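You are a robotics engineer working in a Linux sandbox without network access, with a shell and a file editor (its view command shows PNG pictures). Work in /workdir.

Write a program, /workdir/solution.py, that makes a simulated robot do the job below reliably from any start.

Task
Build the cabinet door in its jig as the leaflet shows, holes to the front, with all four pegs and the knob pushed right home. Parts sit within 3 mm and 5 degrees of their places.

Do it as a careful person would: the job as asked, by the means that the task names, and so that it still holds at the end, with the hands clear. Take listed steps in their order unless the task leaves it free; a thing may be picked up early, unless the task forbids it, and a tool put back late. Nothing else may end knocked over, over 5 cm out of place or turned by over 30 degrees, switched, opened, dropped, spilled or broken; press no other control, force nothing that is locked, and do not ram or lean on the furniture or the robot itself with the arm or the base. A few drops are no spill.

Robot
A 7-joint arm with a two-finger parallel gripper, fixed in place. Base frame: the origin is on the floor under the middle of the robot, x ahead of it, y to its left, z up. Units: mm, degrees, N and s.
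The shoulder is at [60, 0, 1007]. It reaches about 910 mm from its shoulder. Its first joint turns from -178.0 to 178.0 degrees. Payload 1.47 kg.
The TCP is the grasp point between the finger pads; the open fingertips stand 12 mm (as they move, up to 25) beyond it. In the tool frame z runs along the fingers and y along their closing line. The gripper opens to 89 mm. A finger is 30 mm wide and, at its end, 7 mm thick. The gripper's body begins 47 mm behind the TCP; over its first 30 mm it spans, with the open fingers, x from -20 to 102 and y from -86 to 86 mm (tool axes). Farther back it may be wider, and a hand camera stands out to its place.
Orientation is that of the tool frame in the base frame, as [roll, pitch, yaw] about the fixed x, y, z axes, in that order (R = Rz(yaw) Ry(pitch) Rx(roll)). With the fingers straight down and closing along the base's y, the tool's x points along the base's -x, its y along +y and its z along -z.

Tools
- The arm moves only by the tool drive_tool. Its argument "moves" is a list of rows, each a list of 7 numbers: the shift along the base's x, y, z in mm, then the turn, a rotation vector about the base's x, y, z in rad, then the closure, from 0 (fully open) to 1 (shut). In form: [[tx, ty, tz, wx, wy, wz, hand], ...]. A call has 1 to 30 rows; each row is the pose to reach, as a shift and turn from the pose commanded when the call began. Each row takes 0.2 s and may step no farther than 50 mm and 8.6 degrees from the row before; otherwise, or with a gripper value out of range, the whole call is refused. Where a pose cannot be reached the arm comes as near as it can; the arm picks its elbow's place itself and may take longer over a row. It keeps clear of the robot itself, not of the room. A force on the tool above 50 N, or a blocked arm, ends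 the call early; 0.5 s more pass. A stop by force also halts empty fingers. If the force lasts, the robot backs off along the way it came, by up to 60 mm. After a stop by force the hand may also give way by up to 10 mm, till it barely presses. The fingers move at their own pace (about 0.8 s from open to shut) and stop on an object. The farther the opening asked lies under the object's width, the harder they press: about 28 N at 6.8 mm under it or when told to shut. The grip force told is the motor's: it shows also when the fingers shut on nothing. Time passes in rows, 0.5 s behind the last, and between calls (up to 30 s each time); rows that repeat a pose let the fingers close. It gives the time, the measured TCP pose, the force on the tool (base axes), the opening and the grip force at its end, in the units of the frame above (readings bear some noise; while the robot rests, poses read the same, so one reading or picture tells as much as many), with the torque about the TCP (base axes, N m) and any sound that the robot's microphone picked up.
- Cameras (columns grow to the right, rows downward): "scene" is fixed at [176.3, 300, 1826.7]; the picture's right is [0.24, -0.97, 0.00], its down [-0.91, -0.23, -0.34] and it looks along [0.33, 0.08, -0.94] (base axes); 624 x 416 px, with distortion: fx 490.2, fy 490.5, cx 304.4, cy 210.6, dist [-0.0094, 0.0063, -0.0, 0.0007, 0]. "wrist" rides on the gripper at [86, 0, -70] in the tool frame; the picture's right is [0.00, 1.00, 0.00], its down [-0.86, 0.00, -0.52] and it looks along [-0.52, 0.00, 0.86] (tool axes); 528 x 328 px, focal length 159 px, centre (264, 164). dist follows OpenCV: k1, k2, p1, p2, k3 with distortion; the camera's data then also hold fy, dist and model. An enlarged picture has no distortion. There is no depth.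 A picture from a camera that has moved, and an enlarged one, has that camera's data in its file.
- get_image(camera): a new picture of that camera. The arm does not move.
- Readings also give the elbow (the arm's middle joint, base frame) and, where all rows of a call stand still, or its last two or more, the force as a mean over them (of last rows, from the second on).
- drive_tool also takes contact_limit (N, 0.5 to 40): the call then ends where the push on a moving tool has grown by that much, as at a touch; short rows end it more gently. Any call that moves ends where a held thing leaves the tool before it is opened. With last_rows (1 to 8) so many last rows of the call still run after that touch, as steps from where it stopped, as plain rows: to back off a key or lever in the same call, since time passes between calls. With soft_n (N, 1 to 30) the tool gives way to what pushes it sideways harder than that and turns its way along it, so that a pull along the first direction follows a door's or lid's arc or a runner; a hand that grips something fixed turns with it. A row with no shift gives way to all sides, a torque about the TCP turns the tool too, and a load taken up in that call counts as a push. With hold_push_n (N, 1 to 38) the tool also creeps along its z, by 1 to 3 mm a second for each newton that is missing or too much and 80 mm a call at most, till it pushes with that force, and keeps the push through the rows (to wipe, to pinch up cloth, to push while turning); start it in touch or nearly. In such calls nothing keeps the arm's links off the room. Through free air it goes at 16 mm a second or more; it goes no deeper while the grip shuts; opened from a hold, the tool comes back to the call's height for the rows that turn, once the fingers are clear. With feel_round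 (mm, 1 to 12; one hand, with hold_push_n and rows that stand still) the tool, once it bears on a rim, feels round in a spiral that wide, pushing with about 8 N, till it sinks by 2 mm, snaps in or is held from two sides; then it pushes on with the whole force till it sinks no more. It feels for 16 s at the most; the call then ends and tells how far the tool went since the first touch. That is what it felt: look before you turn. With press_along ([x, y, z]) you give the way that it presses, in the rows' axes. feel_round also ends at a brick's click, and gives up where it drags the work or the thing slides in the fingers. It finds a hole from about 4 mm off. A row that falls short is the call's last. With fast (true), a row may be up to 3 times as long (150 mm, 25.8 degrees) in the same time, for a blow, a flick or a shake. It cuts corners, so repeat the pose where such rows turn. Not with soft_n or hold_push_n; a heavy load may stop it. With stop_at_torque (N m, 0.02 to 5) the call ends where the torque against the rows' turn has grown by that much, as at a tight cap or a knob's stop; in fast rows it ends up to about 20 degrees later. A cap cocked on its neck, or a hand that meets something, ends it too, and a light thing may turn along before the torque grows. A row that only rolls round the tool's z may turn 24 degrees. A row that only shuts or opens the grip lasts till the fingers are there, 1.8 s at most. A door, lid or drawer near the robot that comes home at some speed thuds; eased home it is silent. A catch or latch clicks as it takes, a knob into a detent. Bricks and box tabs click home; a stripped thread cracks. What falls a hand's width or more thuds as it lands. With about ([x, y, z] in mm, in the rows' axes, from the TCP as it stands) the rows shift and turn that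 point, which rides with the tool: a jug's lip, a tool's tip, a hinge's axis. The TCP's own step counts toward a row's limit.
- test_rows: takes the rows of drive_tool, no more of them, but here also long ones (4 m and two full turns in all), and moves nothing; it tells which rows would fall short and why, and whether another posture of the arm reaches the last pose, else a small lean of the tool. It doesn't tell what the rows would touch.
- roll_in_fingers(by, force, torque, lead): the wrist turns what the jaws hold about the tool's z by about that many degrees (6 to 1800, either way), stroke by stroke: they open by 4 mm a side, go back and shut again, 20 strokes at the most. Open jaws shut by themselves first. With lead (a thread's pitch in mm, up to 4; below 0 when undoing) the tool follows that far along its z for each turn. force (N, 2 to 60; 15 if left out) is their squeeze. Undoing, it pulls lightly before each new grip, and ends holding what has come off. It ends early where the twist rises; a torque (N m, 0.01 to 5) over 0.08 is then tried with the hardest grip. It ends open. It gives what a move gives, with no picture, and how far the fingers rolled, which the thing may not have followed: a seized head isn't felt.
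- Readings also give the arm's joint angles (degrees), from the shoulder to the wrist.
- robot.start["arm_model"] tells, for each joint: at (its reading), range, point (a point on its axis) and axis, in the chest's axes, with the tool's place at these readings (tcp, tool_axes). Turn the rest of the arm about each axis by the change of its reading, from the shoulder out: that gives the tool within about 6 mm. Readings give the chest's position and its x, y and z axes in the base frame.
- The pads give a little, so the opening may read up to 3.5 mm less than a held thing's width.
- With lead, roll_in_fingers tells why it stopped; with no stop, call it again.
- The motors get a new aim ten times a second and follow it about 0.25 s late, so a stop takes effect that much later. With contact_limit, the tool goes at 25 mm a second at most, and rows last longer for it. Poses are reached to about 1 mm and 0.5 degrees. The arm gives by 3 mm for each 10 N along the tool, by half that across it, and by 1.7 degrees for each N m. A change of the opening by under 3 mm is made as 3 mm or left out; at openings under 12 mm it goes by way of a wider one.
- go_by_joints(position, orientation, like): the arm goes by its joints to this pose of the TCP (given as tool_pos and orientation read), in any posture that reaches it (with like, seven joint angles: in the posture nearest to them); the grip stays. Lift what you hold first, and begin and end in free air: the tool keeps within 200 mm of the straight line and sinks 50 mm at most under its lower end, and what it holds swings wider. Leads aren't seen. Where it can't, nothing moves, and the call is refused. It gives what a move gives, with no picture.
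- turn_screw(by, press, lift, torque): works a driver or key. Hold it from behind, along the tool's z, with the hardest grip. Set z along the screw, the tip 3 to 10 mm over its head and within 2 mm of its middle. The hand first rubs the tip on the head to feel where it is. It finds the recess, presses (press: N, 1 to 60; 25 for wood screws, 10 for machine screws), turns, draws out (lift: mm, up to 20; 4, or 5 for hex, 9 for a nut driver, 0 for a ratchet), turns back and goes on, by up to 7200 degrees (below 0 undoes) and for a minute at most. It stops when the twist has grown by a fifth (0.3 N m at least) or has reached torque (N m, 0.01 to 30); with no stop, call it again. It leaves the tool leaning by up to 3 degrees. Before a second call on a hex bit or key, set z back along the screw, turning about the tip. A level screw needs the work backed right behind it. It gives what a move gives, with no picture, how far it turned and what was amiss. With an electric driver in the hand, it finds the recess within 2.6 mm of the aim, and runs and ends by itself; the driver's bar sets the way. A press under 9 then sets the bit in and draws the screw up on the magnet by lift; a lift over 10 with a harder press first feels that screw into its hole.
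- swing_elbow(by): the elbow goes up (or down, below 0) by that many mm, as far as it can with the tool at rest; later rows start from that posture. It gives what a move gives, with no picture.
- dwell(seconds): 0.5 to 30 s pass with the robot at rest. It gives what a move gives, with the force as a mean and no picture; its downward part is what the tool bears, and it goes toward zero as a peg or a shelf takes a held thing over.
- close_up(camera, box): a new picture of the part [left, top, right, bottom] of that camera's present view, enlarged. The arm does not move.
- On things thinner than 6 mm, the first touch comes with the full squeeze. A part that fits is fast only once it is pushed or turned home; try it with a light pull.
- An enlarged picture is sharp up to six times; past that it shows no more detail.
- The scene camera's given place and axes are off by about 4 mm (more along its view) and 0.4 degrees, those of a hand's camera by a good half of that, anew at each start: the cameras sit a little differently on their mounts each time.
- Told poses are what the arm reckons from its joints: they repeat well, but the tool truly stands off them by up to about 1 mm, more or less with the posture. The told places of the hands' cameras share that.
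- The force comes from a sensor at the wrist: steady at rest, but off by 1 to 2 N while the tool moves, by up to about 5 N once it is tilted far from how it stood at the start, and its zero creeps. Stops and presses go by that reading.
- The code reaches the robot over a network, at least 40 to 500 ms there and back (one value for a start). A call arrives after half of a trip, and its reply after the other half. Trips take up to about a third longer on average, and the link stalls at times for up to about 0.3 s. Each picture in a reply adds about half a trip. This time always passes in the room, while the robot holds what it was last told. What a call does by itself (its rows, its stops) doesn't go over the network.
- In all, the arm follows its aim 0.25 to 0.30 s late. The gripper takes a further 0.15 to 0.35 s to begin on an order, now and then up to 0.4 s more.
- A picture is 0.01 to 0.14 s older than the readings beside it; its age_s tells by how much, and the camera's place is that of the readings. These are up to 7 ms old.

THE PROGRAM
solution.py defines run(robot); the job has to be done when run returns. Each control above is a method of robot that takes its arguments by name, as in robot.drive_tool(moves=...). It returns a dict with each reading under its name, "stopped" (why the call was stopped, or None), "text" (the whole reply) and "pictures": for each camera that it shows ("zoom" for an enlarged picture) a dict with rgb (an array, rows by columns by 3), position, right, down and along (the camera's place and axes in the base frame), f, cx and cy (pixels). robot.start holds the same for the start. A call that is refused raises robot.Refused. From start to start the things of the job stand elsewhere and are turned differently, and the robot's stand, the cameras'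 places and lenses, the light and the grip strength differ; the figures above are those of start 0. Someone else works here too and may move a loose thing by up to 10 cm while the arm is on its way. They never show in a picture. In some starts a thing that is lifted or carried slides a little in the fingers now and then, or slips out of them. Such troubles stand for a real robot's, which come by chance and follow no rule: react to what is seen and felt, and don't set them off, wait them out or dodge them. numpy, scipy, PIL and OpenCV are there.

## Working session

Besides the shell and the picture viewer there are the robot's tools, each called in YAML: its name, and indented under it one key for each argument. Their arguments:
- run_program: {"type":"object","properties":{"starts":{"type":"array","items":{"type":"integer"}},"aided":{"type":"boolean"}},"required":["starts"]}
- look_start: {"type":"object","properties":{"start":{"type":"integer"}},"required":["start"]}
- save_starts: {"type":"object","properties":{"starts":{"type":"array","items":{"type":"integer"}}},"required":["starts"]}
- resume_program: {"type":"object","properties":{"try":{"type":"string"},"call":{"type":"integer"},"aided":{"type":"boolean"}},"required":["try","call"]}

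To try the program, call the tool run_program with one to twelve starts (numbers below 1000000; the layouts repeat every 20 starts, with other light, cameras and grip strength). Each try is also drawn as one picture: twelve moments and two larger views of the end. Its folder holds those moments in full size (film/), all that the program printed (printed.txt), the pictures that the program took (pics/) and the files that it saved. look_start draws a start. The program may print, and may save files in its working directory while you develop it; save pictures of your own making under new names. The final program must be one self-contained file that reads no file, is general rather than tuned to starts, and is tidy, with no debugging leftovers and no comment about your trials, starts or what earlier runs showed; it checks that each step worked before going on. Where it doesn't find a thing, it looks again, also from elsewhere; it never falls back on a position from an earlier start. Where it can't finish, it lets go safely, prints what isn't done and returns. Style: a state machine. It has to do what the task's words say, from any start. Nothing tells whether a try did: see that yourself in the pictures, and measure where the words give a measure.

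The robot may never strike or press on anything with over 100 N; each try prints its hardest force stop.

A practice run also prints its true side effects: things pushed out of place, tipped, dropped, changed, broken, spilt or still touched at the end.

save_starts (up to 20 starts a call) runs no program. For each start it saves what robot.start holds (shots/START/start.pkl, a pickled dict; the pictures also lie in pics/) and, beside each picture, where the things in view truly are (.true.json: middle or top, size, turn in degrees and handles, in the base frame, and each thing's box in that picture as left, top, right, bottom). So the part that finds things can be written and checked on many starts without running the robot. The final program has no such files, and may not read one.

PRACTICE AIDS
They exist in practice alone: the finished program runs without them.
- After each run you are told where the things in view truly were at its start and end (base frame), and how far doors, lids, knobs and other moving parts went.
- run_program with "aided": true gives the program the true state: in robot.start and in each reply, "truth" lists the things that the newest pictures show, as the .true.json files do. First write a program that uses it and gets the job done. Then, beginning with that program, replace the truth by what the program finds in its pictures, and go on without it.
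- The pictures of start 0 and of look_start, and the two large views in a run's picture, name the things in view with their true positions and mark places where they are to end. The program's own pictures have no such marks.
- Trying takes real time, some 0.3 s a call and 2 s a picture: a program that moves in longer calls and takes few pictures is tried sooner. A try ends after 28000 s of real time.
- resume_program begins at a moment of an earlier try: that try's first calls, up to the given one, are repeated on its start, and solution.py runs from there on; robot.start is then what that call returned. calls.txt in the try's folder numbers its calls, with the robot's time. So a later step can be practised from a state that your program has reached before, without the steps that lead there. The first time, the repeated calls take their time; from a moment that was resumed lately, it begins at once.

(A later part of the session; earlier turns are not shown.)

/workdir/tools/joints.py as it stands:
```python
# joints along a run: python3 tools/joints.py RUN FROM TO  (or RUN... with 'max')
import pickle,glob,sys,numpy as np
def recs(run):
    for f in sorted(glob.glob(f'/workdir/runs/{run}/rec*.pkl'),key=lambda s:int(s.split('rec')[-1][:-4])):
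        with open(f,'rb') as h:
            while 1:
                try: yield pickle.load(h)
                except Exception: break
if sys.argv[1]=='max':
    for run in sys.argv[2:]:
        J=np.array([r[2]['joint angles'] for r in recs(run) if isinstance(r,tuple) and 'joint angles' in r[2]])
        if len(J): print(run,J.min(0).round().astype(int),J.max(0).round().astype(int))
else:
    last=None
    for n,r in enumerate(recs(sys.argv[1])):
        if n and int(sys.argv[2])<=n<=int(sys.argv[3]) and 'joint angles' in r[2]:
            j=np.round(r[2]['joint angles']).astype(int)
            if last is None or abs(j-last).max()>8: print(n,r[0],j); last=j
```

```bash
cd /workdir && cat src/50_arm.py
```

```text
# ---------------------------------------------------------------------------
# Moving and looking
# ---------------------------------------------------------------------------

class Trouble(Exception):
    """A step did not work."""


class Slip(Trouble):
    """What the fingers held has left them."""


class NoWay(Trouble):
    """The hand can't get to a pose."""


class Limbs:
    """The arm in a posture, as a string of balls."""

    RADIUS = 62.0

    def __init__(self, kinematics, joints):
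        self.tool, points, axes = kinematics.forward(joints)
        forearm = points[4] - np.array([[300, 0], [170, 0], [70, 55], [0, 55]]) @ axes[4:6]
        knees = [points[1], points[3], *forearm, apply(self.tool, [0, 0, -270])]
        self.allowed = kinematics.allows(joints, points)
        self.centres = np.vstack([np.linspace(a, b, 4, endpoint=False) for a, b in zip(knees[1:], knees)])

    def clearance(self, things, enough):
        return min(thing.shape.distance(apply(inv(thing.pose), self.centres), enough + self.RADIUS)
                   for thing in things) - self.RADIUS


class Arm:
    """The robot's moves. `aim` is the pose commanded, `pose` the pose measured."""

    ROOM = 14.0         # the clearance kept on long ways
    STIFFNESS = 2.0     # N a mm, about
    CLUTTER = patch(shift(z=BENCH_TOP + 45), span(4000), span(4000))       # what may lie about unknown
    # Postures on the way: how much of the first joint's and of the others' turns is done, and how far it is raised.
    DETOURS = [None, (0.5, 0.5, 12), (0, 1, 0), (1, 0, 0), (0, 0.5, 20), (1, 0.5, 20)]

    def __init__(self, robot):
        self.robot, self.kinematics = robot, Kinematics(robot.start)
        self.held = None        # the thing in the fingers
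        self.in_hand = None     # its pose in tool axes
        self.snapped = False    # a snap has been heard
        self._note(robot.start)
        self.aim, self.closure = self.pose, 0.0
        self.readings = 1       # on how many readings the aim rests

    @property
    def grip(self):
        return Grip(inv(self.in_hand), self.gap)

    def call(self, control, **arguments):
        try:
            return getattr(self.robot, control)(**arguments)
        except self.robot.Refused as refusal:
            raise Trouble(f'{control} was refused: {refusal}') from None

    def _note(self, reply):
        self.pose = shift(*reply['tool_pos'])
        self.pose[:3, :3] = Rotation.from_euler('xyz', reply['orientation'], degrees=True).as_matrix()
        self.joints, self.force = np.array(reply['joint angles']), np.array(reply['ft_force'])
        self.gap = reply['finger_gap']
        if self.held:
            self.held.pose = self.pose @ self.in_hand

    def _arrive(self, reply, goal):
        """Take in a move's reply; tell whether the move ran to its end."""
        self._note(reply)
        self.snapped |= 'snap' in reply['text']
        touched = 'as much as was asked' in (reply['stopped'] or '')
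        if self.held and (self.gap < 2 or 'left the tool' in reply['text']):
            self.aim, self.readings, self.held = self.pose, 0, None
            raise Slip('the part has left the fingers')
        if touched:
            way = six_of(inv(self.aim) @ goal)
            share = six_of(inv(self.aim) @ self.pose)[:3] @ way[:3] / max(way[:3] @ way[:3], 1.0)
            self.aim, self.readings = self.aim @ nudge(share * way), 0
        elif reply['stopped'] or 'out of reach' in reply['text']:
            self.aim, self.readings = self.pose, 0
            raise Trouble(reply['stopped']) if reply['stopped'] else NoWay('a pose is out of reach')
        else:
            self.aim = goal
        return not touched

    def rest(self):
        """Take the aim, which shifts when the hand gives way to a touch, from how the tool stands in free air."""
        self.readings = min(self.readings + 1, 6)
        self.aim = self.aim @ nudge(six_of(inv(self.aim) @ self.pose) / self.readings)

    def follow(self, poses, limit=None):
        """Go through poses, one a row; False if a touch of `limit` N ended the move."""
        options = {'contact_limit': float(limit)} if limit else {}
        for some in np.array_split(poses, 1 + len(poses) // 25):
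            rows = [[*(pose - self.aim)[:3, 3].tolist(), *np.radians(six_of(pose @ inv(self.aim))[3:]).tolist(),
                     self.closure] for pose in some]
            if not self._arrive(self.call('drive_tool', moves=rows, **options), some[-1]):
                return False
        return True

    def drive(self, goal, pace=25.0, limit=None):
        """Go straight to a pose at `pace` mm a row."""
        distance, angle = apart(self.aim, goal)
        shares = np.linspace(0, 1, 2 + int(max(distance / pace, angle / 6)))[1:]
        return self.follow([self.aim @ nudge(share * six_of(inv(self.aim) @ goal)) for share in shares], limit)

    def shove(self, way, force, far, idle):
        """Push on by up to `far` mm till a force is felt, keeping to the line while the arm bends; then ease off.

        `idle` is the force read in free air. Tells whether the force was reached."""
        start, attitude, pushed = self.pose[:3, 3], turned_like(self.aim), False
        for _ in range(int(far / 2 + force)):
            gone, felt = self.pose[:3, 3] - start, self.force - idle
            pushed = -felt @ way >= force
            if pushed or gone @ way > far:
                break
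            aside = np.cross(way, np.cross(0.8 * (felt / self.STIFFNESS - gone), way)).clip(-1.5, 1.5)
            ahead = np.clip((force + felt @ way) / self.STIFFNESS, 1.5, 3)
            self.drive(shift(*(aside + ahead * way)) @ self.aim)
        self.drive(shift(*self.pose[:3, 3]) @ attitude, 5)
        return pushed

    def swing(self, first, last, straight):
        """Go from one stop (pose, joints) to the next, so that the joints come to stand as it says."""
        misses = [six_of(inv(self.kinematics.forward(joints)[0]) @ pose) for pose, joints in (first, last)]
        way = np.hstack([list(self.kinematics.way(first[1], last[1], 40, straight)), np.linspace(*misses, 40)])

        def poses(way):
            return [self.kinematics.forward(point[:7])[0] @ nudge(point[7:]) for point in way]

        rows = np.cumsum([0] + [max(np.divide(apart(a, b), [40, 7])) for a, b in itertools.pairwise(poses(way))])
        even = np.linspace(0, rows[-1], 2 + int(rows[-1]))[1:]
        self.follow(poses(np.transpose([np.interp(even, rows, column) for column in way.T])))

    def set_gap(self, gap):
        closure = float(np.clip(1 - gap / FULL_GAP, 0, 1))
        if closure != self.closure:
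            self.closure = closure
            self.drive(self.aim)

    def narrow(self, gap, things):
        """Narrow the empty fingers, once they are clear of what may stand between them."""
        def clear(pose):
            return hand_at(pose, gap).clearance(things, 8) >= 8

        if not clear(self.aim):
            self.drive(next(filter(clear, map(first, self._exits(self.aim, self.joints, things))), self.aim))
        self.set_gap(gap)

    def clearance(self, pose, things, enough):
        """The clearance of the hand and of what it holds at a pose, up to `enough`."""
        enough = hand_at(pose, self.gap).clearance(things, enough)
        return Thing(self.held.shape, pose @ self.in_hand).clearance(things, enough) if self.held else enough

    def _roomy(self, pose, things):
        """Whether the hand is well clear at a pose, and what it holds would be clear after sliding down."""
        return (self.clearance(pose, [self.CLUTTER, *things], self.ROOM) >= self.ROOM
                and not (self.held and self.clearance(shift(z=-25) @ pose, things, 0) < 0))

    def _exits(self, pose, joints, things):
        """The roomy stops (pose, joints) at a pose, straight above it, and above it toward the robot."""
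        stops, least = [(pose, joints)], self.clearance(pose, things, 0.5) - 0.5
        for way in (Z, Z - 0.6 * unit(pose[:3, 3] * [1, 1, 0])):
            raised = joints
            for rise in (25, 50, 85, 125, 170, 220, 280):
                above = shift(*(rise * way)) @ pose
                raised = self.kinematics.solve(above, raised, relax=False)
                if raised is None or self.clearance(above, things, 0) < least:
                    break
                stops.append((above, raised))
            else:
                break
        return [stop for stop in stops if self._roomy(stop[0], things)]

    def _swings_freely(self, first, last, straight, things):
        count = 3 + int(np.abs((last - first) * [3, 3, 2, 2, 1.5, 1.5, 1]).max() / 6)
        path = (Limbs(self.kinematics, joints) for joints in self.kinematics.way(first, last, count, straight))
        return all((limbs.allowed or not straight) and self._roomy(limbs.tool, things)
                   and limbs.clearance(things, self.ROOM) > self.ROOM - 0.1 for limbs in path)

    def _route(self, goal, things):
        """A free way to a pose: its stops (over its start, perhaps a detour, over its end), and if it is straight.

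        What is held goes straight if it can, so as to stay over the bench."""
        ups = self._exits(self.aim, self.joints, things)
        postures = sorted(self.kinematics.postures(goal),
                          key=lambda entry: entry[0] + np.abs(entry[1] - self.joints).max() / (30 if self.held else 70))
        for _, posture in postures:
            downs = self._exits(goal, posture, things)
            pairs = sorted(itertools.product(ups, downs), key=lambda pair: pair[0][0][2, 3] + pair[1][0][2, 3])
            manners = [(None, True)] * bool(self.held) + [(detour, False) for detour in self.DETOURS]
            for (detour, straight), (up, down) in itertools.product(manners, pairs):
                stops = [up, down]
                if detour:
                    slewed, bent, raised = detour
                    between = up[1] + np.r_[slewed, [bent] * 6] * (down[1] - up[1]) - raised * np.eye(7)[1]
                    stops.insert(1, (self.kinematics.forward(between)[0], between))
                if all(self._swings_freely(a[1], b[1], straight, things) for a, b in zip(stops, stops[1:])):
                    return stops, straight
        raise NoWay('there is no free way' if postures else 'a pose is out of reach')

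    def _untangle(self):
        """If the shoulder has drifted till it stands turned round, turn it back, with the hand high over all things."""
        bearing = heading(self.pose[:3, 3])
        if self.held or abs(self.joints[0] - bearing) + abs(self.joints[2]) < 225:
            return
        posture = [float(bearing), 0, 0, 88, 0, 92, 0]
        high = self.kinematics.forward(posture)[0]
        with contextlib.suppress(NoWay):
            self.drive(shift(z=(high - self.aim)[2, 3]) @ self.aim @ turn(Z, -self.joints[6] / 10), limit=12)
        if (high - self.pose)[2, 3] < 70:
            angles = Rotation.from_matrix(high[:3, :3]).as_euler('xyz', degrees=True).tolist()
            reply = self.call('go_by_joints', position=high[:3, 3].tolist(), orientation=angles, like=posture)
            self._arrive(reply, high)

    def travel(self, goal, things):
        """Go to a pose through free air: up, across and down, as low as things allow."""
        self._untangle()
        self.rest()
        stops, straight = self._route(goal, things)
        if apart(self.aim, stops[0][0])[0] > 1:
            self.drive(stops[0][0])
        for first, last in zip(stops, stops[1:]):
            self.swing(first, last, straight)
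        planned, present = (self.kinematics.forward(joints)[1][3] for joints in (stops[-1][1], self.joints))
        if np.linalg.norm(planned - present) > 50 and present[2] < planned[2]:
            with contextlib.suppress(NoWay):
                self._arrive(self.call('swing_elbow', by=float(min(planned[2] - present[2] + 10, 400))), self.aim)
        self.rest()
        if apart(self.aim, goal)[0] > 2:
            self.drive(goal, 15)
            self.rest()


class Eyes:
    def __init__(self, robot, arm):
        self.arm = arm
        self.mounts = {'wrist': Mount(sees_arm=False), 'scene': Mount(sees_arm=True)}
        self.whole = {name: View(robot.start['pictures'][name], mount) for name, mount in self.mounts.items()}
        self.on_hand = inv(arm.pose) @ self.whole['wrist'].told
        self.calm = arm.pose    # where the arm is known to have come to rest

    def look(self, camera, points, border=8.0):
        """An enlarged picture of these points and `border` mm round them."""
        arm, whole = self.arm, self.whole[camera]
        if self.calm is not arm.pose:       # a picture is a little old, and might show the end of the last move
            time.sleep(0.3)
            self.calm = arm.pose
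        if camera == 'wrist':
            whole.told = arm.pose @ self.on_hand
        pixels, depth = whole.project(np.asarray(points, float))
        room = border * whole.focal[0] / np.maximum(depth[:, None], 50)
        low = (pixels - room).min(axis=0).clip(0, whole.size)
        high = (pixels + room).max(axis=0).clip(0, whole.size)
        half = whole.size / 2 * np.clip(((high - low) / whole.size).max(), 1 / 6, 0.99)
        middle = np.clip((low + high) / 2, half, whole.size - half)
        frame_box = np.r_[middle - half, middle + half].round().astype(int).tolist()
        picture = arm.call('close_up', camera=camera, box=frame_box)['pictures']['zoom']
        return View(picture, self.mounts[camera], hand_at(arm.pose, arm.gap))
```

```bash
cd /workdir && cat src/70_build.py
```

```text
# ---------------------------------------------------------------------------
# The job, as a state machine: each state returns the next one
# ---------------------------------------------------------------------------

# The hand's poses on the jig for measuring it; and for looking over the bench, with the x of each picture's middle.
CLOSE_STATIONS = [shift(120, -50, 170) @ downward(180, -25), shift(0, -20, 150) @ downward(180),
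                  shift(-60, 0, 170) @ downward(-90)]
FRONT_STATION = shift(0, -140, 200) @ downward(0, 25)
TOURS = [[(shift(40, -120, 310) @ downward(180, -25), (60, -230, 350)),
          (shift(0, 20, 320) @ downward(180), (-150, 150)),
          (shift(-120, -230, 255) @ downward(-50, 20), (-230, 60)),
          (shift(300, -230, 255) @ downward(50, 20), (0, 320))],
         [(shift(-330, -60, 280) @ downward(90), (-330, -100)),
          (shift(-100, 60, 320) @ downward(-120), (-200, 100)),
          (shift(200, 40, 320) @ downward(150), (100, 400)),
          (shift(60, -150, 290) @ downward(90), (-60, 200)),
          (shift(440, -130, 270) @ downward(120), (250, 500))]]


class Builder:
    ROUNDS = 20     # how often one step may be taken up anew
    SEARCHES = 5    # how often in a row the bench may be searched in vain
    # For each look at a fitted part: how proud a peg may then stand, and the force of the press that else follows.
    CHECKS = [(0.7, 22), (1.3, 32), (2.0, 32), (2.5, 0)]
    # Where a part is tried in its opening: how far along the jig and how far across it.
    TRIES = [(0, 0), (0, 1.4), (0, -1.4), (1.5, 0), (-1.5, 0), (3, 0), (-3, 0)]
    SAG = 0.4       # how far the arm sinks as it starts to push a plug
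    SWINGS = [0, 0, 3, -3, 6, -6]   # how a panel may hang askew unseen, for each attempt

    def __init__(self, robot):
        self.arm = Arm(robot)
        self.eyes = Eyes(robot, self.arm)
        self.steps = leaflet()
        self.bench = self.step = self.planner = self.plan = None
        self.rounds = self.searches = 0
        self.checks = []    # those that are left for a part that has been let go in its berth

    def run(self):
        state = self.find_jig
        while state:
            try:
                state = state()
            except Trouble as trouble:
                print(f'{state.__name__}: {trouble}')
                self.rounds += 1
                remedy = self.trace_slip if isinstance(trouble, Slip) else self.recover
                state = remedy if self.rounds < self.ROUNDS else self.give_up

    # -- Finding things --

    def find_jig(self):
        """Look for the jig where the scene camera looks, then beside that."""
        scene, self.bench = self.eyes.whole['scene'].pose, None
        bearing = heading(scene[:3, 3] + scene[:3, 2] * (BENCH_TOP - scene[2, 3]) / scene[2, 2])
        aside = (0, -40, 40, -80, 80)[self.rounds % 5]
        area = patch(turn(Z, bearing + aside - 90) @ shift(0, 560, BENCH_TOP), span(1100), span(700))
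        unknown = Thing(area.shape, shift(z=270) @ area.pose)
        self.arm.travel(area.pose @ shift(0, -20, 330) @ downward(180, -20), [unknown])
        view = self.eyes.look('wrist', apply(area.pose, box_corners(span(1100), span(700), [0])))
        view.learn_grey()
        if not (jig := find_level([view], JIG, area, [])):
            raise Trouble('the jig was not found')
        self.bench = Bench(jig, self.steps)
        return self.calibrate

    def calibrate(self):
        """Measure the jig, and with it how the wrist camera sits."""
        jig, views = self.bench.jig, []
        for station in CLOSE_STATIONS:
            self.stand_at(station)
            views += [self.look_over('wrist', span(170, x), [-40, 45], [0, 80]) for x in (-85, 85)]
        doubts = {jig: doubt([3, 3, 0], [0, 0, 0.6]), views[0].mount: doubt([2, 2, 3], 0.3)}
        if measure(views, [jig], [], doubts, 10).support < 0.4:
            raise Trouble('the jig could not be measured')
        self.bench = Bench(jig, self.steps)
        return self.choose

    def look_around(self):
        """Look over the bench from several sides, and from others if that was in vain."""
        bench, views = self.bench, []
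        for station, middles in TOURS[self.searches % len(TOURS)]:
            self.stand_at(shift(self.searches // 2 * 70) @ station)
            self.arm.set_gap(FULL_GAP)
            here = [self.look_over('wrist', span(360, x), [-215, 100]) for x in middles]
            if not views and not self.searches:
                here[0].learn_grey()
            mount = copy.copy(here[0].mount)    # the arm errs a little, in each posture in its own way
            for view in here:
                view.mount = mount
            views += here
        self.searches += 1
        if not bench.find_fixtures(views):
            raise Trouble('the racks were not found')
        above = [self.look_over('scene', span(360, x), [-215, 100]) for x in (-170, 150)]
        above[0].learn_grey()
        measure(above, bench.things(), bench.things(), {above[0].mount: doubt([3, 3, 6], 0.35)}, 22)
        bench.take_stock(views + above, self.plan and self.plan.part)
        return self.choose

    # -- One step of the leaflet --

    def choose(self):
        step = next((step for step in self.steps if not step.part), None)
        if not step:
            return self.inspect
        if step is not self.step:
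            self.step, self.rounds, self.searches = step, 0, 0
        self.rounds += 1
        self.planner, self.plan = Planner(self.arm, self.bench, step), None
        if self.rounds >= self.ROUNDS:
            return self.give_up
        if self.bench.stock(step.kind):
            return self.approach
        return self.look_around if self.searches < self.SEARCHES else self.give_up

    def approach(self):
        """Hover before a part and make sure of where it lies, which may change the plan."""
        self.plan, measured = self.planner.plan(), []
        while True:
            part = self.plan.part
            if self.arm.gap > self.plan.gap + 3:
                self.arm.narrow(self.plan.gap, self.bench.obstacles())
            self.go(self.plan.hover)
            if measured.count(part) == 2:
                break
            if not self.bench.confirm([self.eyes.look('wrist', part.corners, 12)], part):
                return self.look_around
            measured.append(part)
            self.plan, self.searches = self.planner.plan(), 0
            distance, angle = apart(self.arm.aim, self.plan.hover)
            if self.plan.part is part and distance < 25 and angle < 16:
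                break
        return getattr(self, self.plan.means)

    def drag(self):
        """Slide a part to where the fingers have room to take it."""
        arm, plan = self.arm, self.plan
        if self.touch_down():
            arm.drive(shift(z=-5) @ arm.aim)
            arm.drive(shift(*(plan.berth.pose() - plan.start)[:3, 3]) @ arm.aim, pace=5, limit=20)
            plan.part.pose = plan.berth.pose()
        arm.drive(shift(z=10) @ arm.aim @ shift(z=-30))
        return self.look_around if plan.part.shape in HOLLOWS else self.choose

    def topple(self):
        """Push a stile that stands top down over onto its side."""
        arm, plan, berth = self.arm, self.plan, self.plan.berth
        arm.set_gap(plan.gap)
        arm.drive(plan.hover)
        if arm.drive(plan.pick, limit=6) and arm.drive(shift(*berth.mouth * berth.inward) @ arm.aim, pace=3, limit=6):
            plan.part.pose = berth.pose()
        arm.drive(shift(z=40) @ arm.aim)
        return self.look_around

    def lever(self):
        """Push a flat panel against a wall by its edge; if it lay there already, raise that edge till it stands."""
        arm, plan, berth = self.arm, self.plan, self.plan.berth
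        pivot, flush = berth.host.pose, np.less(apart(plan.start, berth.pose()), [berth.mouth, 6]).all()
        if not self.touch_down() or (arm.aim - plan.pick)[2, 3] > 1:
            raise Trouble('the fingers did not find the bench beside the panel')
        arm.drive(shift(z=1.2 if flush else 2.5) @ arm.aim)
        idle = arm.force
        arm.drive(berth.pose(-14) @ inv(plan.start) @ arm.aim, limit=6)
        tool, plan.part.pose = arm.aim, berth.pose()
        for angle in [0, 0, *range(0, 91, 6)] if flush else []:
            push = (idle - arm.force) @ (pivot @ turn(X, -angle))[:3, 1]
            tool = shift(*np.clip(1 - push / 8, -1, 1) * berth.inward) @ tool
            arm.drive(levering(tool, pivot, angle))
            plan.part.pose = pivot @ turn(X, -angle) @ berth.seat
        arm.drive(shift(*8 * (Z if flush else -berth.inward)) @ arm.aim, pace=1)
        arm.drive(shift(z=30) @ arm.aim)
        return self.choose

    def grasp(self):
        arm, plan = self.arm, self.plan
        arm.set_gap(plan.gap)
        arm.drive(plan.hover)
        touched = not arm.drive(plan.pick, limit=8)
        if touched and apart(arm.aim, plan.pick)[0] > 4:
            raise Trouble('the fingers met something')
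        if not touched and hand_at(shift(z=-3) @ plan.pick, plan.gap).clearance(self.bench.obstacles(plan.part), 0) < 0:
            touched = not arm.drive(shift(z=-6) @ plan.pick, pace=1, limit=4)   # feel for what the part lies on
            if not touched:
                arm.drive(plan.pick)
        if touched:
            arm.drive(shift(z=0.7 + fingertip(plan.grip.width) - fingertip(plan.gap)) @ arm.aim)
        arm.set_gap(0)
        arm.held, arm.in_hand = plan.part, inv(arm.aim) @ plan.start
        if plan.grip.skew:
            arm.drive(self.planner.room_to_tip(plan), limit=15)
        if not (-3.8 < arm.gap - plan.grip.width < 2.5 and arm.drive(shift(z=35) @ arm.aim, limit=38)):
            arm.held = None
            raise Trouble(f'the {self.step.name} does not come up in the fingers as it should')
        return self.carry

    def carry(self):
        """Bring the part before its berth, and see how it has kept its place in the fingers."""
        arm, berth = self.arm, self.plan.berth
        for stop in self.planner.stops(berth):
            if np.greater(apart(arm.aim, stop), [45, 20]).any():
                with contextlib.suppress(NoWay):
                    self.go(stop)
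        self.go(berth.porch @ inv(arm.in_hand))
        self.sight_held()
        if self.upside_down():
            arm.in_hand, arm.held.pose = arm.in_hand @ turn(Y, 180), arm.held.pose @ turn(Y, 180)
            raise Trouble('the stile is upside down in the fingers')
        return self.fit

    def fit(self):
        """Line the part up and put it in; if it does not go in, draw it back and measure it anew."""
        arm, berth = self.arm, self.plan.berth
        plug = berth.final and self.step.kind.plug
        for attempt in range(5 if plug else 6 if arm.held.shape is PANEL else 2):
            self.align()
            if self.push(attempt) if plug else self.lower(attempt):
                return self.release
            back = berth.mouth + STAND_OFF + 10 - berth.proud(arm.held)
            arm.drive(shift(*(-back * berth.inward)) @ arm.aim, limit=25)
            arm.drive(shift(*(berth.nominal[:3, :3] @ berth.lead)) @ arm.aim, limit=6)
            arm.rest()
            self.sight_held()
        raise Trouble(f'the {self.step.name} does not go in')

    def release(self):
        arm, part, berth = self.arm, self.plan.part, self.plan.berth
        gap = self.planner.opening(part, berth.pose(max(berth.proud(part), 0) + 3), arm.grip)
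        arm.held, part.pose, self.checks = None, berth.pose(), self.CHECKS * berth.final
        arm.set_gap(gap or arm.gap + 8)
        arm.drive(arm.aim @ shift(z=-HOVER), 15)
        if berth.final:
            return self.check
        self.bench.let_settle(part)
        toppled = apart(part.pose, berth.pose())[1] > TOPPLING - 2
        return self.look_around if self.planner.failed or toppled or part.shape is END_RAIL else self.choose

    def check(self):
        """See that the part is right home, and press it if it is not."""
        part, berth = self.plan.part, self.plan.berth
        tolerance, force = self.checks[0]
        there = self.sight_seated() or self.feel_seated()
        silent = part.shape is KNOB and force and not self.arm.snapped
        self.step.done = there and berth.proud(part) < {PEG: tolerance, PANEL: 4}.get(part.shape, 2.2) and not silent
        if there and force and not self.step.done:
            del self.checks[0]
            self.press(force)
            return self.check
        self.checks = []
        if there and not (self.step.done or self.step.kind.plug):
            raise Trouble(f'the {self.step.name} does not go right home')
        self.bench.loose.remove(part)
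        if not there:
            raise Trouble(f'the {self.step.name} is not in its place')
        self.step.part, part.pose = part, self.bench.jig.pose @ self.step.seat
        return self.choose

    # -- The ends --

    def inspect(self):
        """Draw the hand away, and see that the door stands true in its jig."""
        jig, door = self.bench.jig, joined(self.bench.door, self.bench.jig.pose)
        self.stand_at(FRONT_STATION)
        views = [self.look_over('wrist', span(170, x), [-40, 10], [0, 240]) for x in (-85, 85)]
        doubts = {door: doubt(0.7, [0.7, 0.1, 0.1], shift(z=50)), views[0].mount: doubt(0.7, 0.2)}
        share = measure(views, [door, jig], [door, jig], doubts, 10).share
        off = np.abs(door.corners - apply(jig.pose, door.shape.corners)).max()
        left = [f'the {step.name} is not right home' for step in self.steps if not step.done]
        left += ['the door does not stand true in its jig'] * bool(share < SEEN or off > 3)
        print('Not done: ' + '; '.join(left) if left else 'The door is built.')

    def trace_slip(self):
        """Find out where a part is that has left the fingers: in its berth, or else somewhere on the bench."""
        berth = self.plan.berth
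        self.back_off()
        self.checks = self.CHECKS * bool(berth.final and berth.holds(self.plan.part) and self.feel_seated())
        return self.check if self.checks else self.look_around

    def recover(self):
        """Get clear after a trouble, and go on from what is then seen."""
        arm, plan = self.arm, self.plan
        if not self.step:
            return self.find_jig
        if plan:
            plan.grip.cost += 5
        self.back_off()
        if self.checks:
            return self.check
        if arm.held and (plan := self.planner.plan_anew(plan.berth)):
            self.plan, arm.in_hand = plan, inv(plan.grip.pose)
            return self.carry
        self.let_go()
        return self.look_around

    def give_up(self):
        print('Not done:', ', '.join(step.name for step in self.steps if not step.done) or 'the last look at the door')
        for means in (self.back_off, self.let_go, lambda: self.stand_at(TOURS[0][0][0])) if self.step else ():
            with contextlib.suppress(Trouble):
                means()

    # -- Means --

    def go(self, pose):
        self.arm.travel(pose, self.bench.obstacles(but=self.arm.held))

    def stand_at(self, station):
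        """Go to a pose on the jig, or as near to it as the arm reaches with ease and the things leave room."""
        pose = self.bench.jig.pose @ station
        for _ in range(12):
            if hand_at(pose, FULL_GAP).clearance(self.bench.obstacles(), 20) < 20:
                pose = shift(z=20) @ pose
            elif not any(strain < 45 for strain, _ in self.arm.kinematics.postures(pose)):
                pose = shift(*(25 * np.sign(450 - np.linalg.norm(pose[:2, 3])) * unit(pose[:2, 3]))) @ pose
            else:
                break
        self.go(pose)

    def look_over(self, camera, x, y, z=(0,)):
        return self.eyes.look(camera, apply(self.bench.jig.pose, box_corners(x, y, z)))

    def touch_down(self):
        """Lower the fingertips where the plan says; tell whether they came to bear on something."""
        arm, plan = self.arm, self.plan
        arm.set_gap(plan.gap)
        arm.drive(plan.hover)
        arm.drive(shift(z=10) @ plan.pick, limit=6)
        return not arm.drive(shift(z=-20) @ plan.pick, pace=2, limit=4)

    def back_off(self):
        """Draw the hand back from what it touches, with what it holds."""
        arm = self.arm
        if not arm.held and arm.closure == 1:
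            arm.set_gap(arm.gap + 13)
        if arm.clearance(arm.aim, self.bench.obstacles(but=arm.held), arm.ROOM) < arm.ROOM:
            way = arm.aim[:3, 2]
            if arm.held:
                berth = self.plan.berth
                way = berth.inward if berth.holds(arm.held, 2 * STAND_OFF) else -Z
            with contextlib.suppress(Trouble):
                arm.drive(shift(*(-50 * way)) @ arm.aim, limit=25)

    def let_go(self):
        """Lower what is in the hand onto a free place of the bench, however it sits in the fingers."""
        arm, bench, part = self.arm, self.bench, self.arm.held
        if not part:
            return
        for _, berth in self.planner.spare_places(part, turned_like(inv(bench.jig.pose) @ part.pose))[:8]:
            with contextlib.suppress(Trouble):
                self.go(berth.pose(50) @ inv(arm.in_hand))
                break
        with contextlib.suppress(Trouble):
            arm.drive(shift(z=BENCH_TOP - 20 - part.corners[:, 2].min()) @ arm.aim, limit=5)
        arm.held = None
        bench.let_settle(part)
        self.back_off()

    def sight(self, part, sure, unsure, strays, more_views=()):
        """Measure a part together with the host of its berth; return the share of its edges that was found.

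        It is sought where it should be, with little and with much doubt, then from stray (trust, pose, doubt)."""
        bench, berth, expected = self.bench, self.plan.berth, part.pose
        depths = apply(inv(berth.host.pose), part.corners) @ berth.way
        views = [self.eyes.look('scene', part.corners, 35), self.eyes.look('wrist', part.corners, 20), *more_views]
        if np.ptp(depths) > 100:
            views.append(self.eyes.look('wrist', part.corners[depths > depths.max() - 10], 30))
        scene, things = views[0], [thing for thing in bench.things(but=part)
                                   if thing not in bench.door and thing.shape is not berth.host.shape] + [berth.host]
        prior, sideways = berth.nominal, 0.9
        if self.arm.held and self.step.kind.plug and berth.holds(part, 2 * STAND_OFF):
            prior, sideways = berth.host.pose, 0.2      # so near the hole, the fingers hide its sides

        def attempt(trust, pose, spread, reach):
            part.pose, berth.host.pose, scene.mount = pose, prior, copy.copy(self.eyes.mounts['scene'])
            doubts = {part: spread, berth.host: doubt([sideways, 0.5, 0.6], [0.6, 0.05, 0.1], shift(z=60)),
                      scene.mount: doubt(1.2, 0.1, inv(scene.pose) @ pose)}
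            share = measure(views, [part, berth.host], [part, *things], doubts, reach).share
            return trust * share, share, part.pose, berth.host.pose

        far = 10 + part.shape.radius / 15
        results = [attempt(1.05 + 1.6 / part.shape.radius, expected, sure, 5), attempt(1, expected, unsure, far)]
        if strays and (max(map(first, results)) < 0.68 or part.shape is PANEL):
            swarm = Swarm(views, part.shape, things)
            results += [attempt(*stray, far / 2) for stray in strays(swarm)]
            results = [(odds * (0.3 + swarm.colour(pose[None], swarm.inner)[0, 0]), share, pose, host)
                       for odds, share, pose, host in results]
        _, share, part.pose, berth.host.pose = max(results, key=first)
        return share

    def sight_held(self, slid=True):
        """Measure the part in the hand, which may have `slid` or swung in the fingers; tell how far it did."""
        arm, part = self.arm, self.arm.held
        expected, pads = part.pose, inv(arm.in_hand) @ shift(z=15)

        def strays(swarm):
            steps = 14 * CHANCE.normal(size=(2, 3000, 3))
            sunk = [expected @ pads @ shift(*(-far * arm.pose[2, :3] * (X + Z))) for far in (7, 17, 27, 37)]
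            swung = sunk[0] @ nudges(steps[0] * (X + Z), steps[1] * Y) @ inv(pads)
            plumb = doubt(0.5 + 3.5 * np.abs(expected[2, :3]), [0.3, 1, 0.3], shift(*pads[:3, 3]))
            return ([(1.03, pose @ inv(pads), plumb) for pose in sunk]
                    + [(0.9, pose, unsure / 2) for pose in swarm.climb(swung, False, arm.pose[:3, 1])[:4]])

        sure = doubt(0.35, 0.25, pads)
        unsure = doubt([4, 0.5, 4], [0.3, 3, 0.3], pads) if slid else sure
        share = self.sight(part, sure, unsure, strays if slid and not self.step.kind.plug else None)
        if share < (0.22 if part.shape is KNOB else 0.33):
            part.pose = expected
            raise Trouble(f'the {self.step.name} is not seen in the fingers')
        arm.in_hand = inv(arm.pose) @ part.pose
        return np.abs(part.corners - apply(expected, part.shape.corners)).max()

    def upside_down(self):
        """Whether the part in the hand is a stile that lay on its holes, and has its groove in the other edge."""
        part = self.arm.held
        if part.shape not in STILES or self.plan.start[2, 1] < 0.5:
            return False
        view = self.eyes.look('scene', part.corners, 35)
        view.mount = copy.copy(view.mount)
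        measure([view], [part], [part], {view.mount: doubt(1.2, 0.1, inv(view.pose) @ part.pose)}, 4)
        thought, other = (hollowness([view], Thing(part.shape, part.pose @ roll), []) for roll in turns(Y, 2))
        return other > thought + 0.9

    def sight_seated(self):
        """Measure the part that has been put into its berth; tell whether it is there."""
        part, berth = self.plan.part, self.plan.berth
        along, mouth = np.abs(berth.way), shift(*(part.shape.high * berth.way / 2))
        unsure = doubt(0.5 + 4 * along, min(3, 50 / part.shape.radius) * (1.1 - along), mouth)
        views = []
        if self.step.kind.plug:     # from straight ahead, a plug that sags looks like one that stands proud
            views.append(self.eyes.look('wrist', part.corners, 20))
            with contextlib.suppress(Trouble):
                self.arm.drive(shift(*-70 * np.sign(berth.seat[0, 3]) * berth.nominal[:3, 0]) @ self.arm.aim, limit=6)
        outs = [(0.82, berth.pose(out), unsure / 2) for out in (0, 6, 12, 18)]
        share = self.sight(part, doubt(0.4 + 1.5 * along, 0.3), unsure, lambda _: outs, views)
        if part.shape is PANEL and 4 <= berth.proud(part) < 12:     # the edges of its bevelled top look alike
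            return self.feel_seated()
        return share > (0.56 if part.shape is PEG else 0.4) and berth.proud(part) > -3

    def align(self):
        """Line the part up before its opening. A panel is seen edge-on, which tells little in front of other wood."""
        arm, berth = self.arm, self.plan.berth
        for _ in range(3):
            left = arm.aim
            if berth.final and self.planner.placing_cost(arm.held, arm.grip, berth) == np.inf:
                raise Trouble(f'the {self.step.name} has slid too far in the fingers')
            arrived = arm.drive(berth.pose(berth.mouth + STAND_OFF) @ inv(arm.in_hand), limit=6)
            if not arrived:
                arm.drive(left, limit=15)
            arm.rest()
            if self.sight_held(arm.held.shape is not PANEL) < 1.2 and arrived:
                break

    def lower(self, attempt):
        """Lower the part into its berth, trying a little to each side where it meets a rim; tell whether it is in."""
        arm, part, berth = self.arm, self.plan.part, self.plan.berth
        short = min(self.planner.shortfall(part, arm.grip, berth), (0.7 if berth.early else 0.25) * berth.mouth)
        swing = shift(z=part.shape.high[2]) @ turn(Y, self.SWINGS[attempt]) @ shift(z=-part.shape.high[2])
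        seated = berth.pose(short or (-3 if berth.mouth else -0.5)) @ swing @ inv(arm.in_hand)
        for x, y in self.TRIES:
            goal = shift(*(berth.nominal[:3, :2] @ [x, y])) @ seated
            arm.drive(shift(z=(arm.aim - goal)[2, 3]) @ goal, limit=6)
            arm.drive(goal, pace=1.5, limit=5)
            if berth.proud(part) < short + (5 if berth.mouth else 9):
                return True
            arm.drive(shift(z=4) @ arm.aim)
            arm.rest()
        return berth.proud(part) < short + berth.mouth / 4

    def push(self, attempt):
        """Push the plug in the hand into its hole; tell whether it went in."""
        arm, part, berth = self.arm, self.plan.part, self.plan.berth
        aside = shift(*(0.7 * berth.nominal[:3, [0, 2]] @ self.TRIES[attempt] + self.SAG * Z))
        arm.drive(aside @ berth.pose(berth.mouth + STAND_OFF) @ inv(arm.in_hand), limit=6)
        idle = arm.force
        arm.drive(aside @ berth.pose(-3) @ inv(arm.in_hand), limit=6)
        if berth.proud(part) + berth.give > berth.mouth - 6:
            arm.shove(berth.inward, 10 + 2 * attempt, berth.proud(part) + berth.give, idle)
        if berth.proud(part) + 0.8 * berth.give > berth.mouth - 4:
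            return False
        arm.shove(berth.inward, 19, berth.proud(part) + berth.give + 3, idle)
        return True

    @contextlib.contextmanager
    def fingertips(self, out):
        """Set the shut fingers `out` mm before the head of the part in the berth, and take them away afterward."""
        arm, berth, kind = self.arm, self.plan.berth, self.step.kind
        heads = yawed([kind.head.pose], 1 if kind.plug else 4)
        head = min(heads, key=lambda head: self.planner.strain(berth.pose(out) @ head @ shift(z=-HOVER / 2)))
        tip = apply(head, [-15 * kind.plug, 0, fingertip(0)])
        aside = apply(self.plan.part.pose, tip) - apply(berth.pose(), tip)
        before = shift(*aside) @ berth.pose(out) @ head
        arm.narrow(0, self.bench.obstacles())
        self.go(before @ shift(z=-HOVER / 2))
        arm.drive(before, limit=6)
        yield
        arm.drive(before, 5)
        arm.drive(before @ shift(z=-HOVER / 2), 15)
        arm.set_gap(30)

    def feel_seated(self):
        """Feel for the part in its berth; tell whether it is there."""
        arm, part, berth = self.arm, self.plan.part, self.plan.berth
        part.pose = berth.pose()
        with self.fingertips(22):
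            start = arm.pose
            touched = not arm.drive(shift(*(31 * berth.inward)) @ arm.aim, pace=2, limit=3.5)
            part.pose = berth.pose(23 + berth.give / 5 - (arm.pose - start)[:3, 3] @ berth.inward)
        return touched

    def press(self, force):
        """Press the part in the berth home."""
        berth = self.plan.berth
        with self.fingertips(8):
            self.arm.shove(berth.inward, force, berth.proud(self.plan.part) + berth.give + 15, self.arm.force)


def run(robot):
    Builder(robot).run()
```

```bash
cd /workdir && cat src/40_kin.py && cat src/60_bench.py && cat mk.sh && ls runs/059_start473 | head -20 && head -5 runs/059_start473/calls.txt | cut -c1-300
```

```text
# ---------------------------------------------------------------------------
# The arm's kinematics
# ---------------------------------------------------------------------------

class Kinematics:
    EASE = np.array([0.1, 0.1, 0.4, 0.1, 0.45, 0.1, 0.05])    # dislike of each joint's departure
    EASY = np.array([0.0, 20.0, 0.0, 100.0, 0.0, 50.0, 0.0])
    MARGINS = np.array([22, 22, 22, 12, 22, 22, 9])           # how far each joint should stay from its ends
    AMENDS = np.array([1, 1, 0, 1, 0, 0.7, 0])                # how readily each joint departs from an even turn
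    # The middle joints' readings from which postures are sought; the last two turn the wrist over, for a level hand.
    SEEDS = [(20, 0, 100, 0, 50), (0, 0, 140, 130, 55), (0, 0, 140, -130, 55)]
    MAST = np.array([-90.0, 165.0])                           # the pole on the robot's stand
    STRAIGHT = 33.0                                           # the elbow's reading near full stretch
    NEAREST = 120.0                                           # how near the wrist may come to the first axis

    def __init__(self, start):
        model = start['arm_model']
        chest = frame(*start['chest axes'], start['chest position'])
        self.at = np.array(model['at'])
        self.low, self.high = np.array(model['range']).T
        self.low[3] = self.STRAIGHT
        self.points = apply(chest, model['point'])
        self.axes = unit(np.array(model['axis'])) @ chest[:3, :3].T
        self.tool = chest @ frame(*model['tool_axes'], model['tcp'])
        self.wrist = apply(inv(self.tool), self.points[4])
        self.stretch = np.linalg.norm(self.forward(self.low)[1][4] - self.points[1])

    def forward(self, joints):
        """The tool's pose, and a point and the axis of each joint."""
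        pose, points, axes = np.eye(4), [], []
        for point, axis, angle in zip(self.points, self.axes, joints - self.at):
            points.append(apply(pose, point))
            axes.append(pose[:3, :3] @ axis)
            step = turn(axis, angle)
            step[:3, 3] = point - step[:3, :3] @ point
            pose = pose @ step
        return pose @ self.tool, np.array(points), np.array(axes)

    def strain(self, joints, relax=True):
        """Residuals that grow in awkward postures and near the joints' ends, and their slopes."""
        margins = self.MARGINS if relax else 5
        over = joints - np.clip(joints, self.low + margins, self.high - margins)
        residuals = np.r_[relax * self.EASE * (joints - self.EASY), 3 * over]
        return residuals, np.vstack([np.diag(relax * self.EASE), np.diag(3.0 * (over != 0))])

    def solve(self, goal, joints, relax=True):
        """A posture for a pose: the easiest found from these joints, or else the nearest; or None."""
        joints = np.array(joints, float)
        for _ in range(40):
            pose, points, axes = self.forward(joints)
            miss = np.r_[goal[:3, 3] - pose[:3, 3], 5 * six_of(goal @ inv(pose))[3:]]
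            slopes = np.vstack([np.radians(np.cross(axes, pose[:3, 3] - points)).T, 5 * axes.T])
            residuals, eases = self.strain(joints, relax)
            normal = 30 * slopes.T @ slopes + eases.T @ eases + 0.5 * np.eye(7)
            step = np.linalg.solve(normal, 30 * slopes.T @ miss - eases.T @ residuals)
            size = np.abs(step).max()
            joints += step * min(1.0, 25 / max(size, 1e-9))
            if size < 0.2:
                break
        by_mast = relax and np.linalg.norm(points[3, :2] - self.MAST) < 135
        return joints if np.linalg.norm(miss) < 3 and self.allows(joints, points, relax) and not by_mast else None

    def allows(self, joints, points, with_ease=True):
        room = np.minimum(joints - self.low, self.high - joints).min()
        return room > 3 and np.linalg.norm((points[4] - points[0])[:2]) > self.NEAREST + 50 * with_ease

    def way(self, first, last, count, straight):
        """The postures from one to another by even turns; if `straight`, amended to keep the TCP on its line."""
        line = np.linspace(*(self.forward(joints)[0][:3, 3] for joints in (first, last)), count)
        for joints, place in zip(np.linspace(first, last, count), line):
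            for _ in range(4 * straight):
                pose, points, axes = self.forward(joints)
                slopes = np.radians(np.cross(axes, pose[:3, 3] - points)).T * self.AMENDS
                pull = np.linalg.solve(slopes @ slopes.T + 12 * np.eye(3), place - pose[:3, 3])
                joints = joints + self.AMENDS * (pull @ slopes)
            yield joints

    def slack(self, goal):
        """How much farther than a pose the arm would reach at full stretch."""
        x, y, z = apply(inv(goal), self.points[1])
        return self.stretch - np.hypot(np.hypot(x, y) - np.hypot(*self.wrist[:2]), z - self.wrist[2])

    def postures(self, goal):
        """(cost, joints) of the postures that reach a pose, the easiest first."""
        if self.slack(goal) < 0:
            return []
        bearing = heading(apply(goal, [0, 0, -200]) - self.points[0])
        found, level = [], goal[2, 2] > -0.4
        for seed, roll in itertools.product(self.SEEDS if level else self.SEEDS[:1], (-120, 120)):
            joints = self.solve(goal, [bearing, *seed, roll])
            if joints is None or max(abs(joints[2]), abs(joints[0] - bearing)) > (55 if level else 85):
                continue
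            if all(np.abs(joints - other).max() > 10 for _, other in found):
                found.append((np.linalg.norm(self.strain(joints)[0]), joints))
        return sorted(found, key=lambda entry: entry[0])


# ---------------------------------------------------------------------------
# What is known about the bench
# ---------------------------------------------------------------------------

SEEN = 0.3      # the rating from which on a thing counts as seen


def first(entry):
    return entry[0]


def find_level(views, shape, area, things):
    """The fixture of a shape that stands on an area, among known things; or None."""
    floor = Thing(area.shape, shift(z=-5) @ area.pose)      # in views that are still a little off, it may seem sunk
    swarm = Swarm(views, shape, [floor, *things])

    def best(poses):
        rating, thing = max((swarm.examine(pose @ yaw, True) for pose in poses for yaw in turns(Z, 2)), key=first)
        return rating, on_bench(thing.pose)

    _, pose = best(swarm.climb(swarm.scatter([UPRIGHT], area), free=False)[:4])
    rating, pose = best([pose @ shift(x) for x in (-14, -7, 0, 7, 14)])     # one step of it may pass for the next
    return Thing(shape, pose) if rating > 0.8 * SEEN else None


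def lies_flat(thing):
    """Whether a part lies on a face. Its groove is then in the shade of a side, where it hardly shows."""
    return abs(thing.pose[2, 1]) > 0.9


def hollowness(views, thing, others):
    """Above zero if the views show dark where a thing should have holes and grooves; below if they don't."""
    total = 0.0
    for view, (middle, outward, across) in itertools.product(views, HOLLOWS[thing.shape]):
        points = apply(thing.pose, middle + np.outer([-6.8, 6.8, -1.5, 0, 1.5], across))
        pixels, depth = view.project(points)
        facing = unit(view.pose[:3, 3] - points[3]) @ thing.pose[:3, :3] @ outward
        if facing > max(0.2, 0.35 * depth[3] / view.focal[0]) and view.shows(points, others).all():
            light = view.read(view.image, pixels).mean(axis=1)
            trust = 0.15 if across is Y and lies_flat(thing) else 1
            total += trust * np.clip((light[:2].min() - light[2:].min()) / 5 - 1, -1, 1)
    return total


class Bench:
    def __init__(self, jig, steps):
        self.jig, self.steps = jig, steps
        self.kinds = {step.kind.shape: step.kind for step in steps}
        self.top = patch(jig.pose, [-480, 680], [-215, 165])
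        behind = box(span(3000), [165, 900], [0, 270])      # where the leaflet and the wall stand
        self.behind = Thing(Shape([behind]), jig.pose)
        self.bounds = Thing(Shape([box(span(3000), [-230, 900], [-300, 0]), behind]), jig.pose)
        self.fixtures = {JIG: jig}
        self.loose = []
        self.phantoms = []      # parts that were not there at a closer look

    @property
    def door(self):
        return [step.part for step in self.steps if step.part]

    def things(self, but=None):
        return [thing for thing in [*self.fixtures.values(), *self.door, *self.loose] if thing is not but]

    def obstacles(self, but=None):
        return [self.bounds] + self.things(but)

    def stock(self, kind):
        return [part for part in self.loose if part.shape is kind.shape]

    def missing(self, kind):
        return sum(step.kind is kind and not step.part for step in self.steps) - len(self.stock(kind))

    def slots(self, shape):
        """The fixture that holds parts of a shape, and their seats on it."""
        if shape in (END_RAIL, MIDDLE_RAIL):
            return self.fixtures[RAIL_RACK], [shift(0, y, 89) for y in ((-80, 80) if shape is END_RAIL else [0])]
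        if shape is PANEL:
            return self.fixtures[PANEL_RACK], [shift(0, y, 68.5) for y in (-35, 35)]
        if shape is PEG:
            return self.fixtures[TRAY], [shift(x, 0, 26) for x in range(-95, 40, 10)]
        return self.fixtures[TRAY], [shift(82.5, 0, 32.5) @ turn(X, -90)] if shape is KNOB else []

    def slotted(self, shape):
        """The poses in which a part may stand in its slots: upright, or leaning as far as they let it."""
        rack, seats = self.slots(shape)
        leans = () if shape is PEG else (0, -3.5, 3.5)
        return [rack.pose @ shift(y=-lean) @ seat @ turn(X, lean) for seat in seats for lean in leans]

    def slotted_near(self, shape, pose, mm, degrees):
        slots = [slot @ flip for slot in self.slotted(shape) for flip in HALF_TURNS]
        return [slot for slot in slots if np.less(apart(slot, pose), [mm, degrees]).all()]

    def settled(self, part):
        """The pose in which a part lies level on what is right under it, or None."""
        kind, attitude, others = self.kinds[part.shape], turned_like(part.pose), self.obstacles(but=part)
        ups = [(attitude @ symmetry @ inv(rest))[:3, 2] for rest in kind.rests for symmetry in kind.symmetries]
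        up = max(ups, key=lambda up: up[2])
        lean = np.degrees(np.arccos(min(up[2], 1)))
        pose = shift(*part.place[:2]) @ resting(part.shape, turn(unit(np.cross(up, Z)), lean) @ attitude)
        levels = np.unique(np.round(4 * np.concatenate([fixture.corners[:, 2] for fixture in self.fixtures.values()])))
        under = np.abs(levels / 4 + pose[2, 3] - part.place[2]) < 6
        for level in levels[under | (np.abs(levels / 4 - part.corners[:, 2].min()) < 1)] / 4:
            if lean < 35 and abs(Thing(part.shape, shift(z=level - 3) @ pose).clearance(others, 0) + 3) < 0.4:
                return shift(z=level) @ pose
        return None

    # -- Bringing it up to date --

    def let_settle(self, part):
        pose = self.settled(part)
        part.pose = part.pose if pose is None else pose

    def find_fixtures(self, views):
        """Find the racks and the tray, and bring the views in line with them; tell whether all are found."""
        new = [shape for shape in (RAIL_RACK, PANEL_RACK, TRAY) if shape not in self.fixtures]
        for shape in new:
            if fixture := find_level(views, shape, self.top, [self.behind, *self.things()]):
                if shape is PANEL_RACK:     # it is square, and its slots run along the jig
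                    fixture.pose = min((fixture.pose @ yaw for yaw in turns(Z, 4)),
                                       key=lambda pose: apart(pose, self.jig.pose)[1])
                self.fixtures[shape] = fixture
        doubts = {view.mount: doubt(0.7, 0.2) for view in views}
        doubts.update({self.fixtures[shape]: doubt([2, 2, 0.3], [0, 0, 1]) for shape in new if shape in self.fixtures})
        measure(views, list(self.fixtures.values()), self.things(), doubts, 3)
        return len(self.fixtures) == 4

    def sightings(self, swarm, poses):
        """(rating, part) for what the views show near these poses: lying anyhow, standing in a slot, or level."""
        found = []
        for pose in poses:
            rating, part = swarm.examine(pose, level=False)
            found.append((0.85 * rating, part))
            if near := [slot for guess in (pose, part.pose) for slot in self.slotted_near(part.shape, guess, 5, 3)]:
                found.append(swarm.examine(near[0], level=True, play=0.6))
            elif (level := self.settled(part)) is not None:
                found.append(swarm.examine(level, level=True))
        return found

    def add(self, swarm, poses, least):
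        """Add the missing parts that the views show near these poses."""
        found = []
        for rating, part in self.sightings(swarm, poses):
            disproved = sum(phantom.shape is part.shape and apart(phantom.pose, part.pose)[0] < 8
                            for phantom in self.phantoms)
            found.append((rating * 0.8 ** disproved, part))
        for rating, part in sorted(found, key=first, reverse=True):
            counted = any(other.shape.distance(apply(inv(other.pose), [part.place]), 1) < 1 for other in self.loose)
            apart_enough = not counted and part.clearance(self.loose, 0) > -3
            if rating > least and self.missing(self.kinds[part.shape]) and apart_enough:
                self.loose.append(part)

    def right_way(self, views, part, shape, known):
        """(score, pose) for the half turn in which a shape best suits the views of a part, and what was known."""
        poses = [part.pose @ flip for flip in HALF_TURNS]
        scores = [hollowness(views, Thing(shape, pose), self.things(but=part))
                  + any(old.shape is shape and np.less(apart(old.pose, pose), [50, 30]).all() for old in known)
                  + 0.2 * np.diag(inv(self.jig.pose) @ pose)[1:3].sum() for pose in poses]
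        return max(zip(scores, poses), key=first)

    def take_stock(self, views, doubted):
        """Find all loose parts anew: where they were (but a doubted one), in their slots, or anywhere on the bench."""
        known = [copy.copy(part) for part in self.loose]
        for part in self.loose[:]:
            rating, seen = Swarm(views, part.shape, self.obstacles(but=part)).examine(part.pose, level=True)
            if rating < 1.3 * SEEN or np.abs(seen.corners - part.corners).max() > 3 or part is doubted:
                self.loose.remove(part)
        kinds = sorted(self.kinds.values(), key=lambda kind: -kind.shape.radius)
        for anywhere, least in ((False, 0.8 * SEEN), (True, 1.4 * SEEN), (True, SEEN)):
            for kind in kinds:
                poses = self.slotted(kind.shape)
                if self.missing(kind) and (anywhere or poses):
                    swarm = Swarm(views, kind.shape, self.obstacles())
                    if anywhere:
                        poses = swarm.climb(swarm.scatter(kind.rests, self.top, 40), free=True)
                    self.add(swarm, poses, least)
        pair = [part for part in self.loose if part.shape in STILES]
        shapes = max(itertools.permutations([part.shape for part in pair]), key=lambda shapes: sum(
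            self.right_way(views, part, shape, known)[0] for part, shape in zip(pair, shapes)))
        for part, shape in zip(pair, shapes):
            part.shape = shape
        for part in self.loose:
            if part.shape in HOLLOWS:
                part.pose = self.right_way(views, part, part.shape, known)[1]

    def confirm(self, views, part):
        """Measure a loose part anew; tell whether it is there."""
        swarm = Swarm(views, part.shape, self.obstacles(but=part))
        self.loose.remove(part)
        found = self.sightings(swarm, [part.pose])
        if max(found, key=first)[0] < 0.55:
            strays = CHANCE.normal(size=(2, 3000, 3)) * CHANCE.random((3000, 1))
            guesses = part.pose @ nudges(12 * strays[0], 12 * strays[1] / part.shape.levers)
            guesses = swarm.climb(guesses, True)[:4] + self.slotted_near(part.shape, part.pose, 12, 9)
            found += [(0.9 * rating, seen) for rating, seen in self.sightings(swarm, guesses)]
        self.loose.insert(0, part)
        rating, seen = max(found, key=first)
        if rating > 0.8 * SEEN:
            part.pose = seen.pose
        else:
            self.phantoms.append(part)
        return part not in self.phantoms


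#!/bin/sh
# ./mk.sh dev [extra files] -> traced build; ./mk.sh -> final build
cd /workdir
if [ "$1" = dev ]; then shift; cat src/*.py dev/draw.py dev/trace.py "$@" > solution.py; else cat src/*.py > solution.py; fi
python3 -m py_compile solution.py && rm -rf __pycache__
calls.txt
film
film.png
log.txt
m001.jpg
m002.jpg
m003.jpg
m004.jpg
m005.jpg
m006.jpg
m007.jpg
m008.jpg
m009.jpg
m010.jpg
m011.jpg
m012.jpg
m013.jpg
m014.jpg
m015.jpg
m016.jpg
1 4.2 s drive_tool
2 7.0 s drive_tool
3 7.9 s drive_tool
4 8.9 s drive_tool
5 12.8 s drive_tool
```

```bash
cd /workdir && ls runs/059_start473 | grep -v '^m[0-9]' ; cat tools/replay.py; cat tools/tangle.py | head -40; grep -l "find_jig: " runs/*/printed.txt
```

```text
calls.txt
film
film.png
log.txt
pics
printed.txt
rec0.pkl
rec1.pkl
rec2.pkl
solution.py
# upto(run, n): replay a run's record with the run's own source up to call n; returns (globals, builder)
exec(open('/workdir/tools/data.py').read())
def upto(run,n):
    src=open(f'/workdir/runs/{run}/solution.py').read()
    import os,tempfile; os.chdir(tempfile.mkdtemp())
    g={'__name__':'__main__'}; exec(compile(src,'old','exec'),g)
    r=Replay(run); r.calls=r.calls[:n]; b=g['Builder'](r)
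    plan=g['Planner'].plan
    def stop(self):
        if r.k>=n: raise EndOfRecord()
        return plan(self)
    g['Planner'].plan=stop
    try: b.run()
    except EndOfRecord: pass
    g['Planner'].plan=plan
    return g,b
# how far the shoulder is turned round (|J3| + |J1 - bearing|): at the start of each approach, and at most
import re,os,sys
sys.argv=['x','max']; exec(open('/workdir/tools/joints.py').read())
for run in sorted(os.listdir('runs')):
    if run<'033' or not os.path.exists(f'runs/{run}/log.txt'): continue
    S={}
    for n,r in enumerate(recs(run)):
        if isinstance(r,tuple) and 'joint angles' in r[2]:
            j=r[2]['joint angles']; p=r[2]['tool_pos']; S[n]=round(abs(j[2])+abs(j[0]-np.degrees(np.arctan2(p[1],p[0]-60))))
    if not S: continue
    at=[]; n=0
    for l in open(f'runs/{run}/log.txt'):
        if m:=re.match(r'   #(\d+)',l): n=int(m[1])
        if l.startswith('== approach') and n in S: at.append(S[n])
    if max(S.values())>150: print(run,'max',max(S.values()),'at approach',[a for a in at if a>110])
runs/013_start0/printed.txt
runs/013_start1/printed.txt
runs/013_start12/printed.txt
runs/013_start6/printed.txt
runs/017_start0/printed.txt
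runs/044_start377/printed.txt
runs/050_start421/printed.txt
runs/051_start421/printed.txt
runs/059_start473/printed.txt
```

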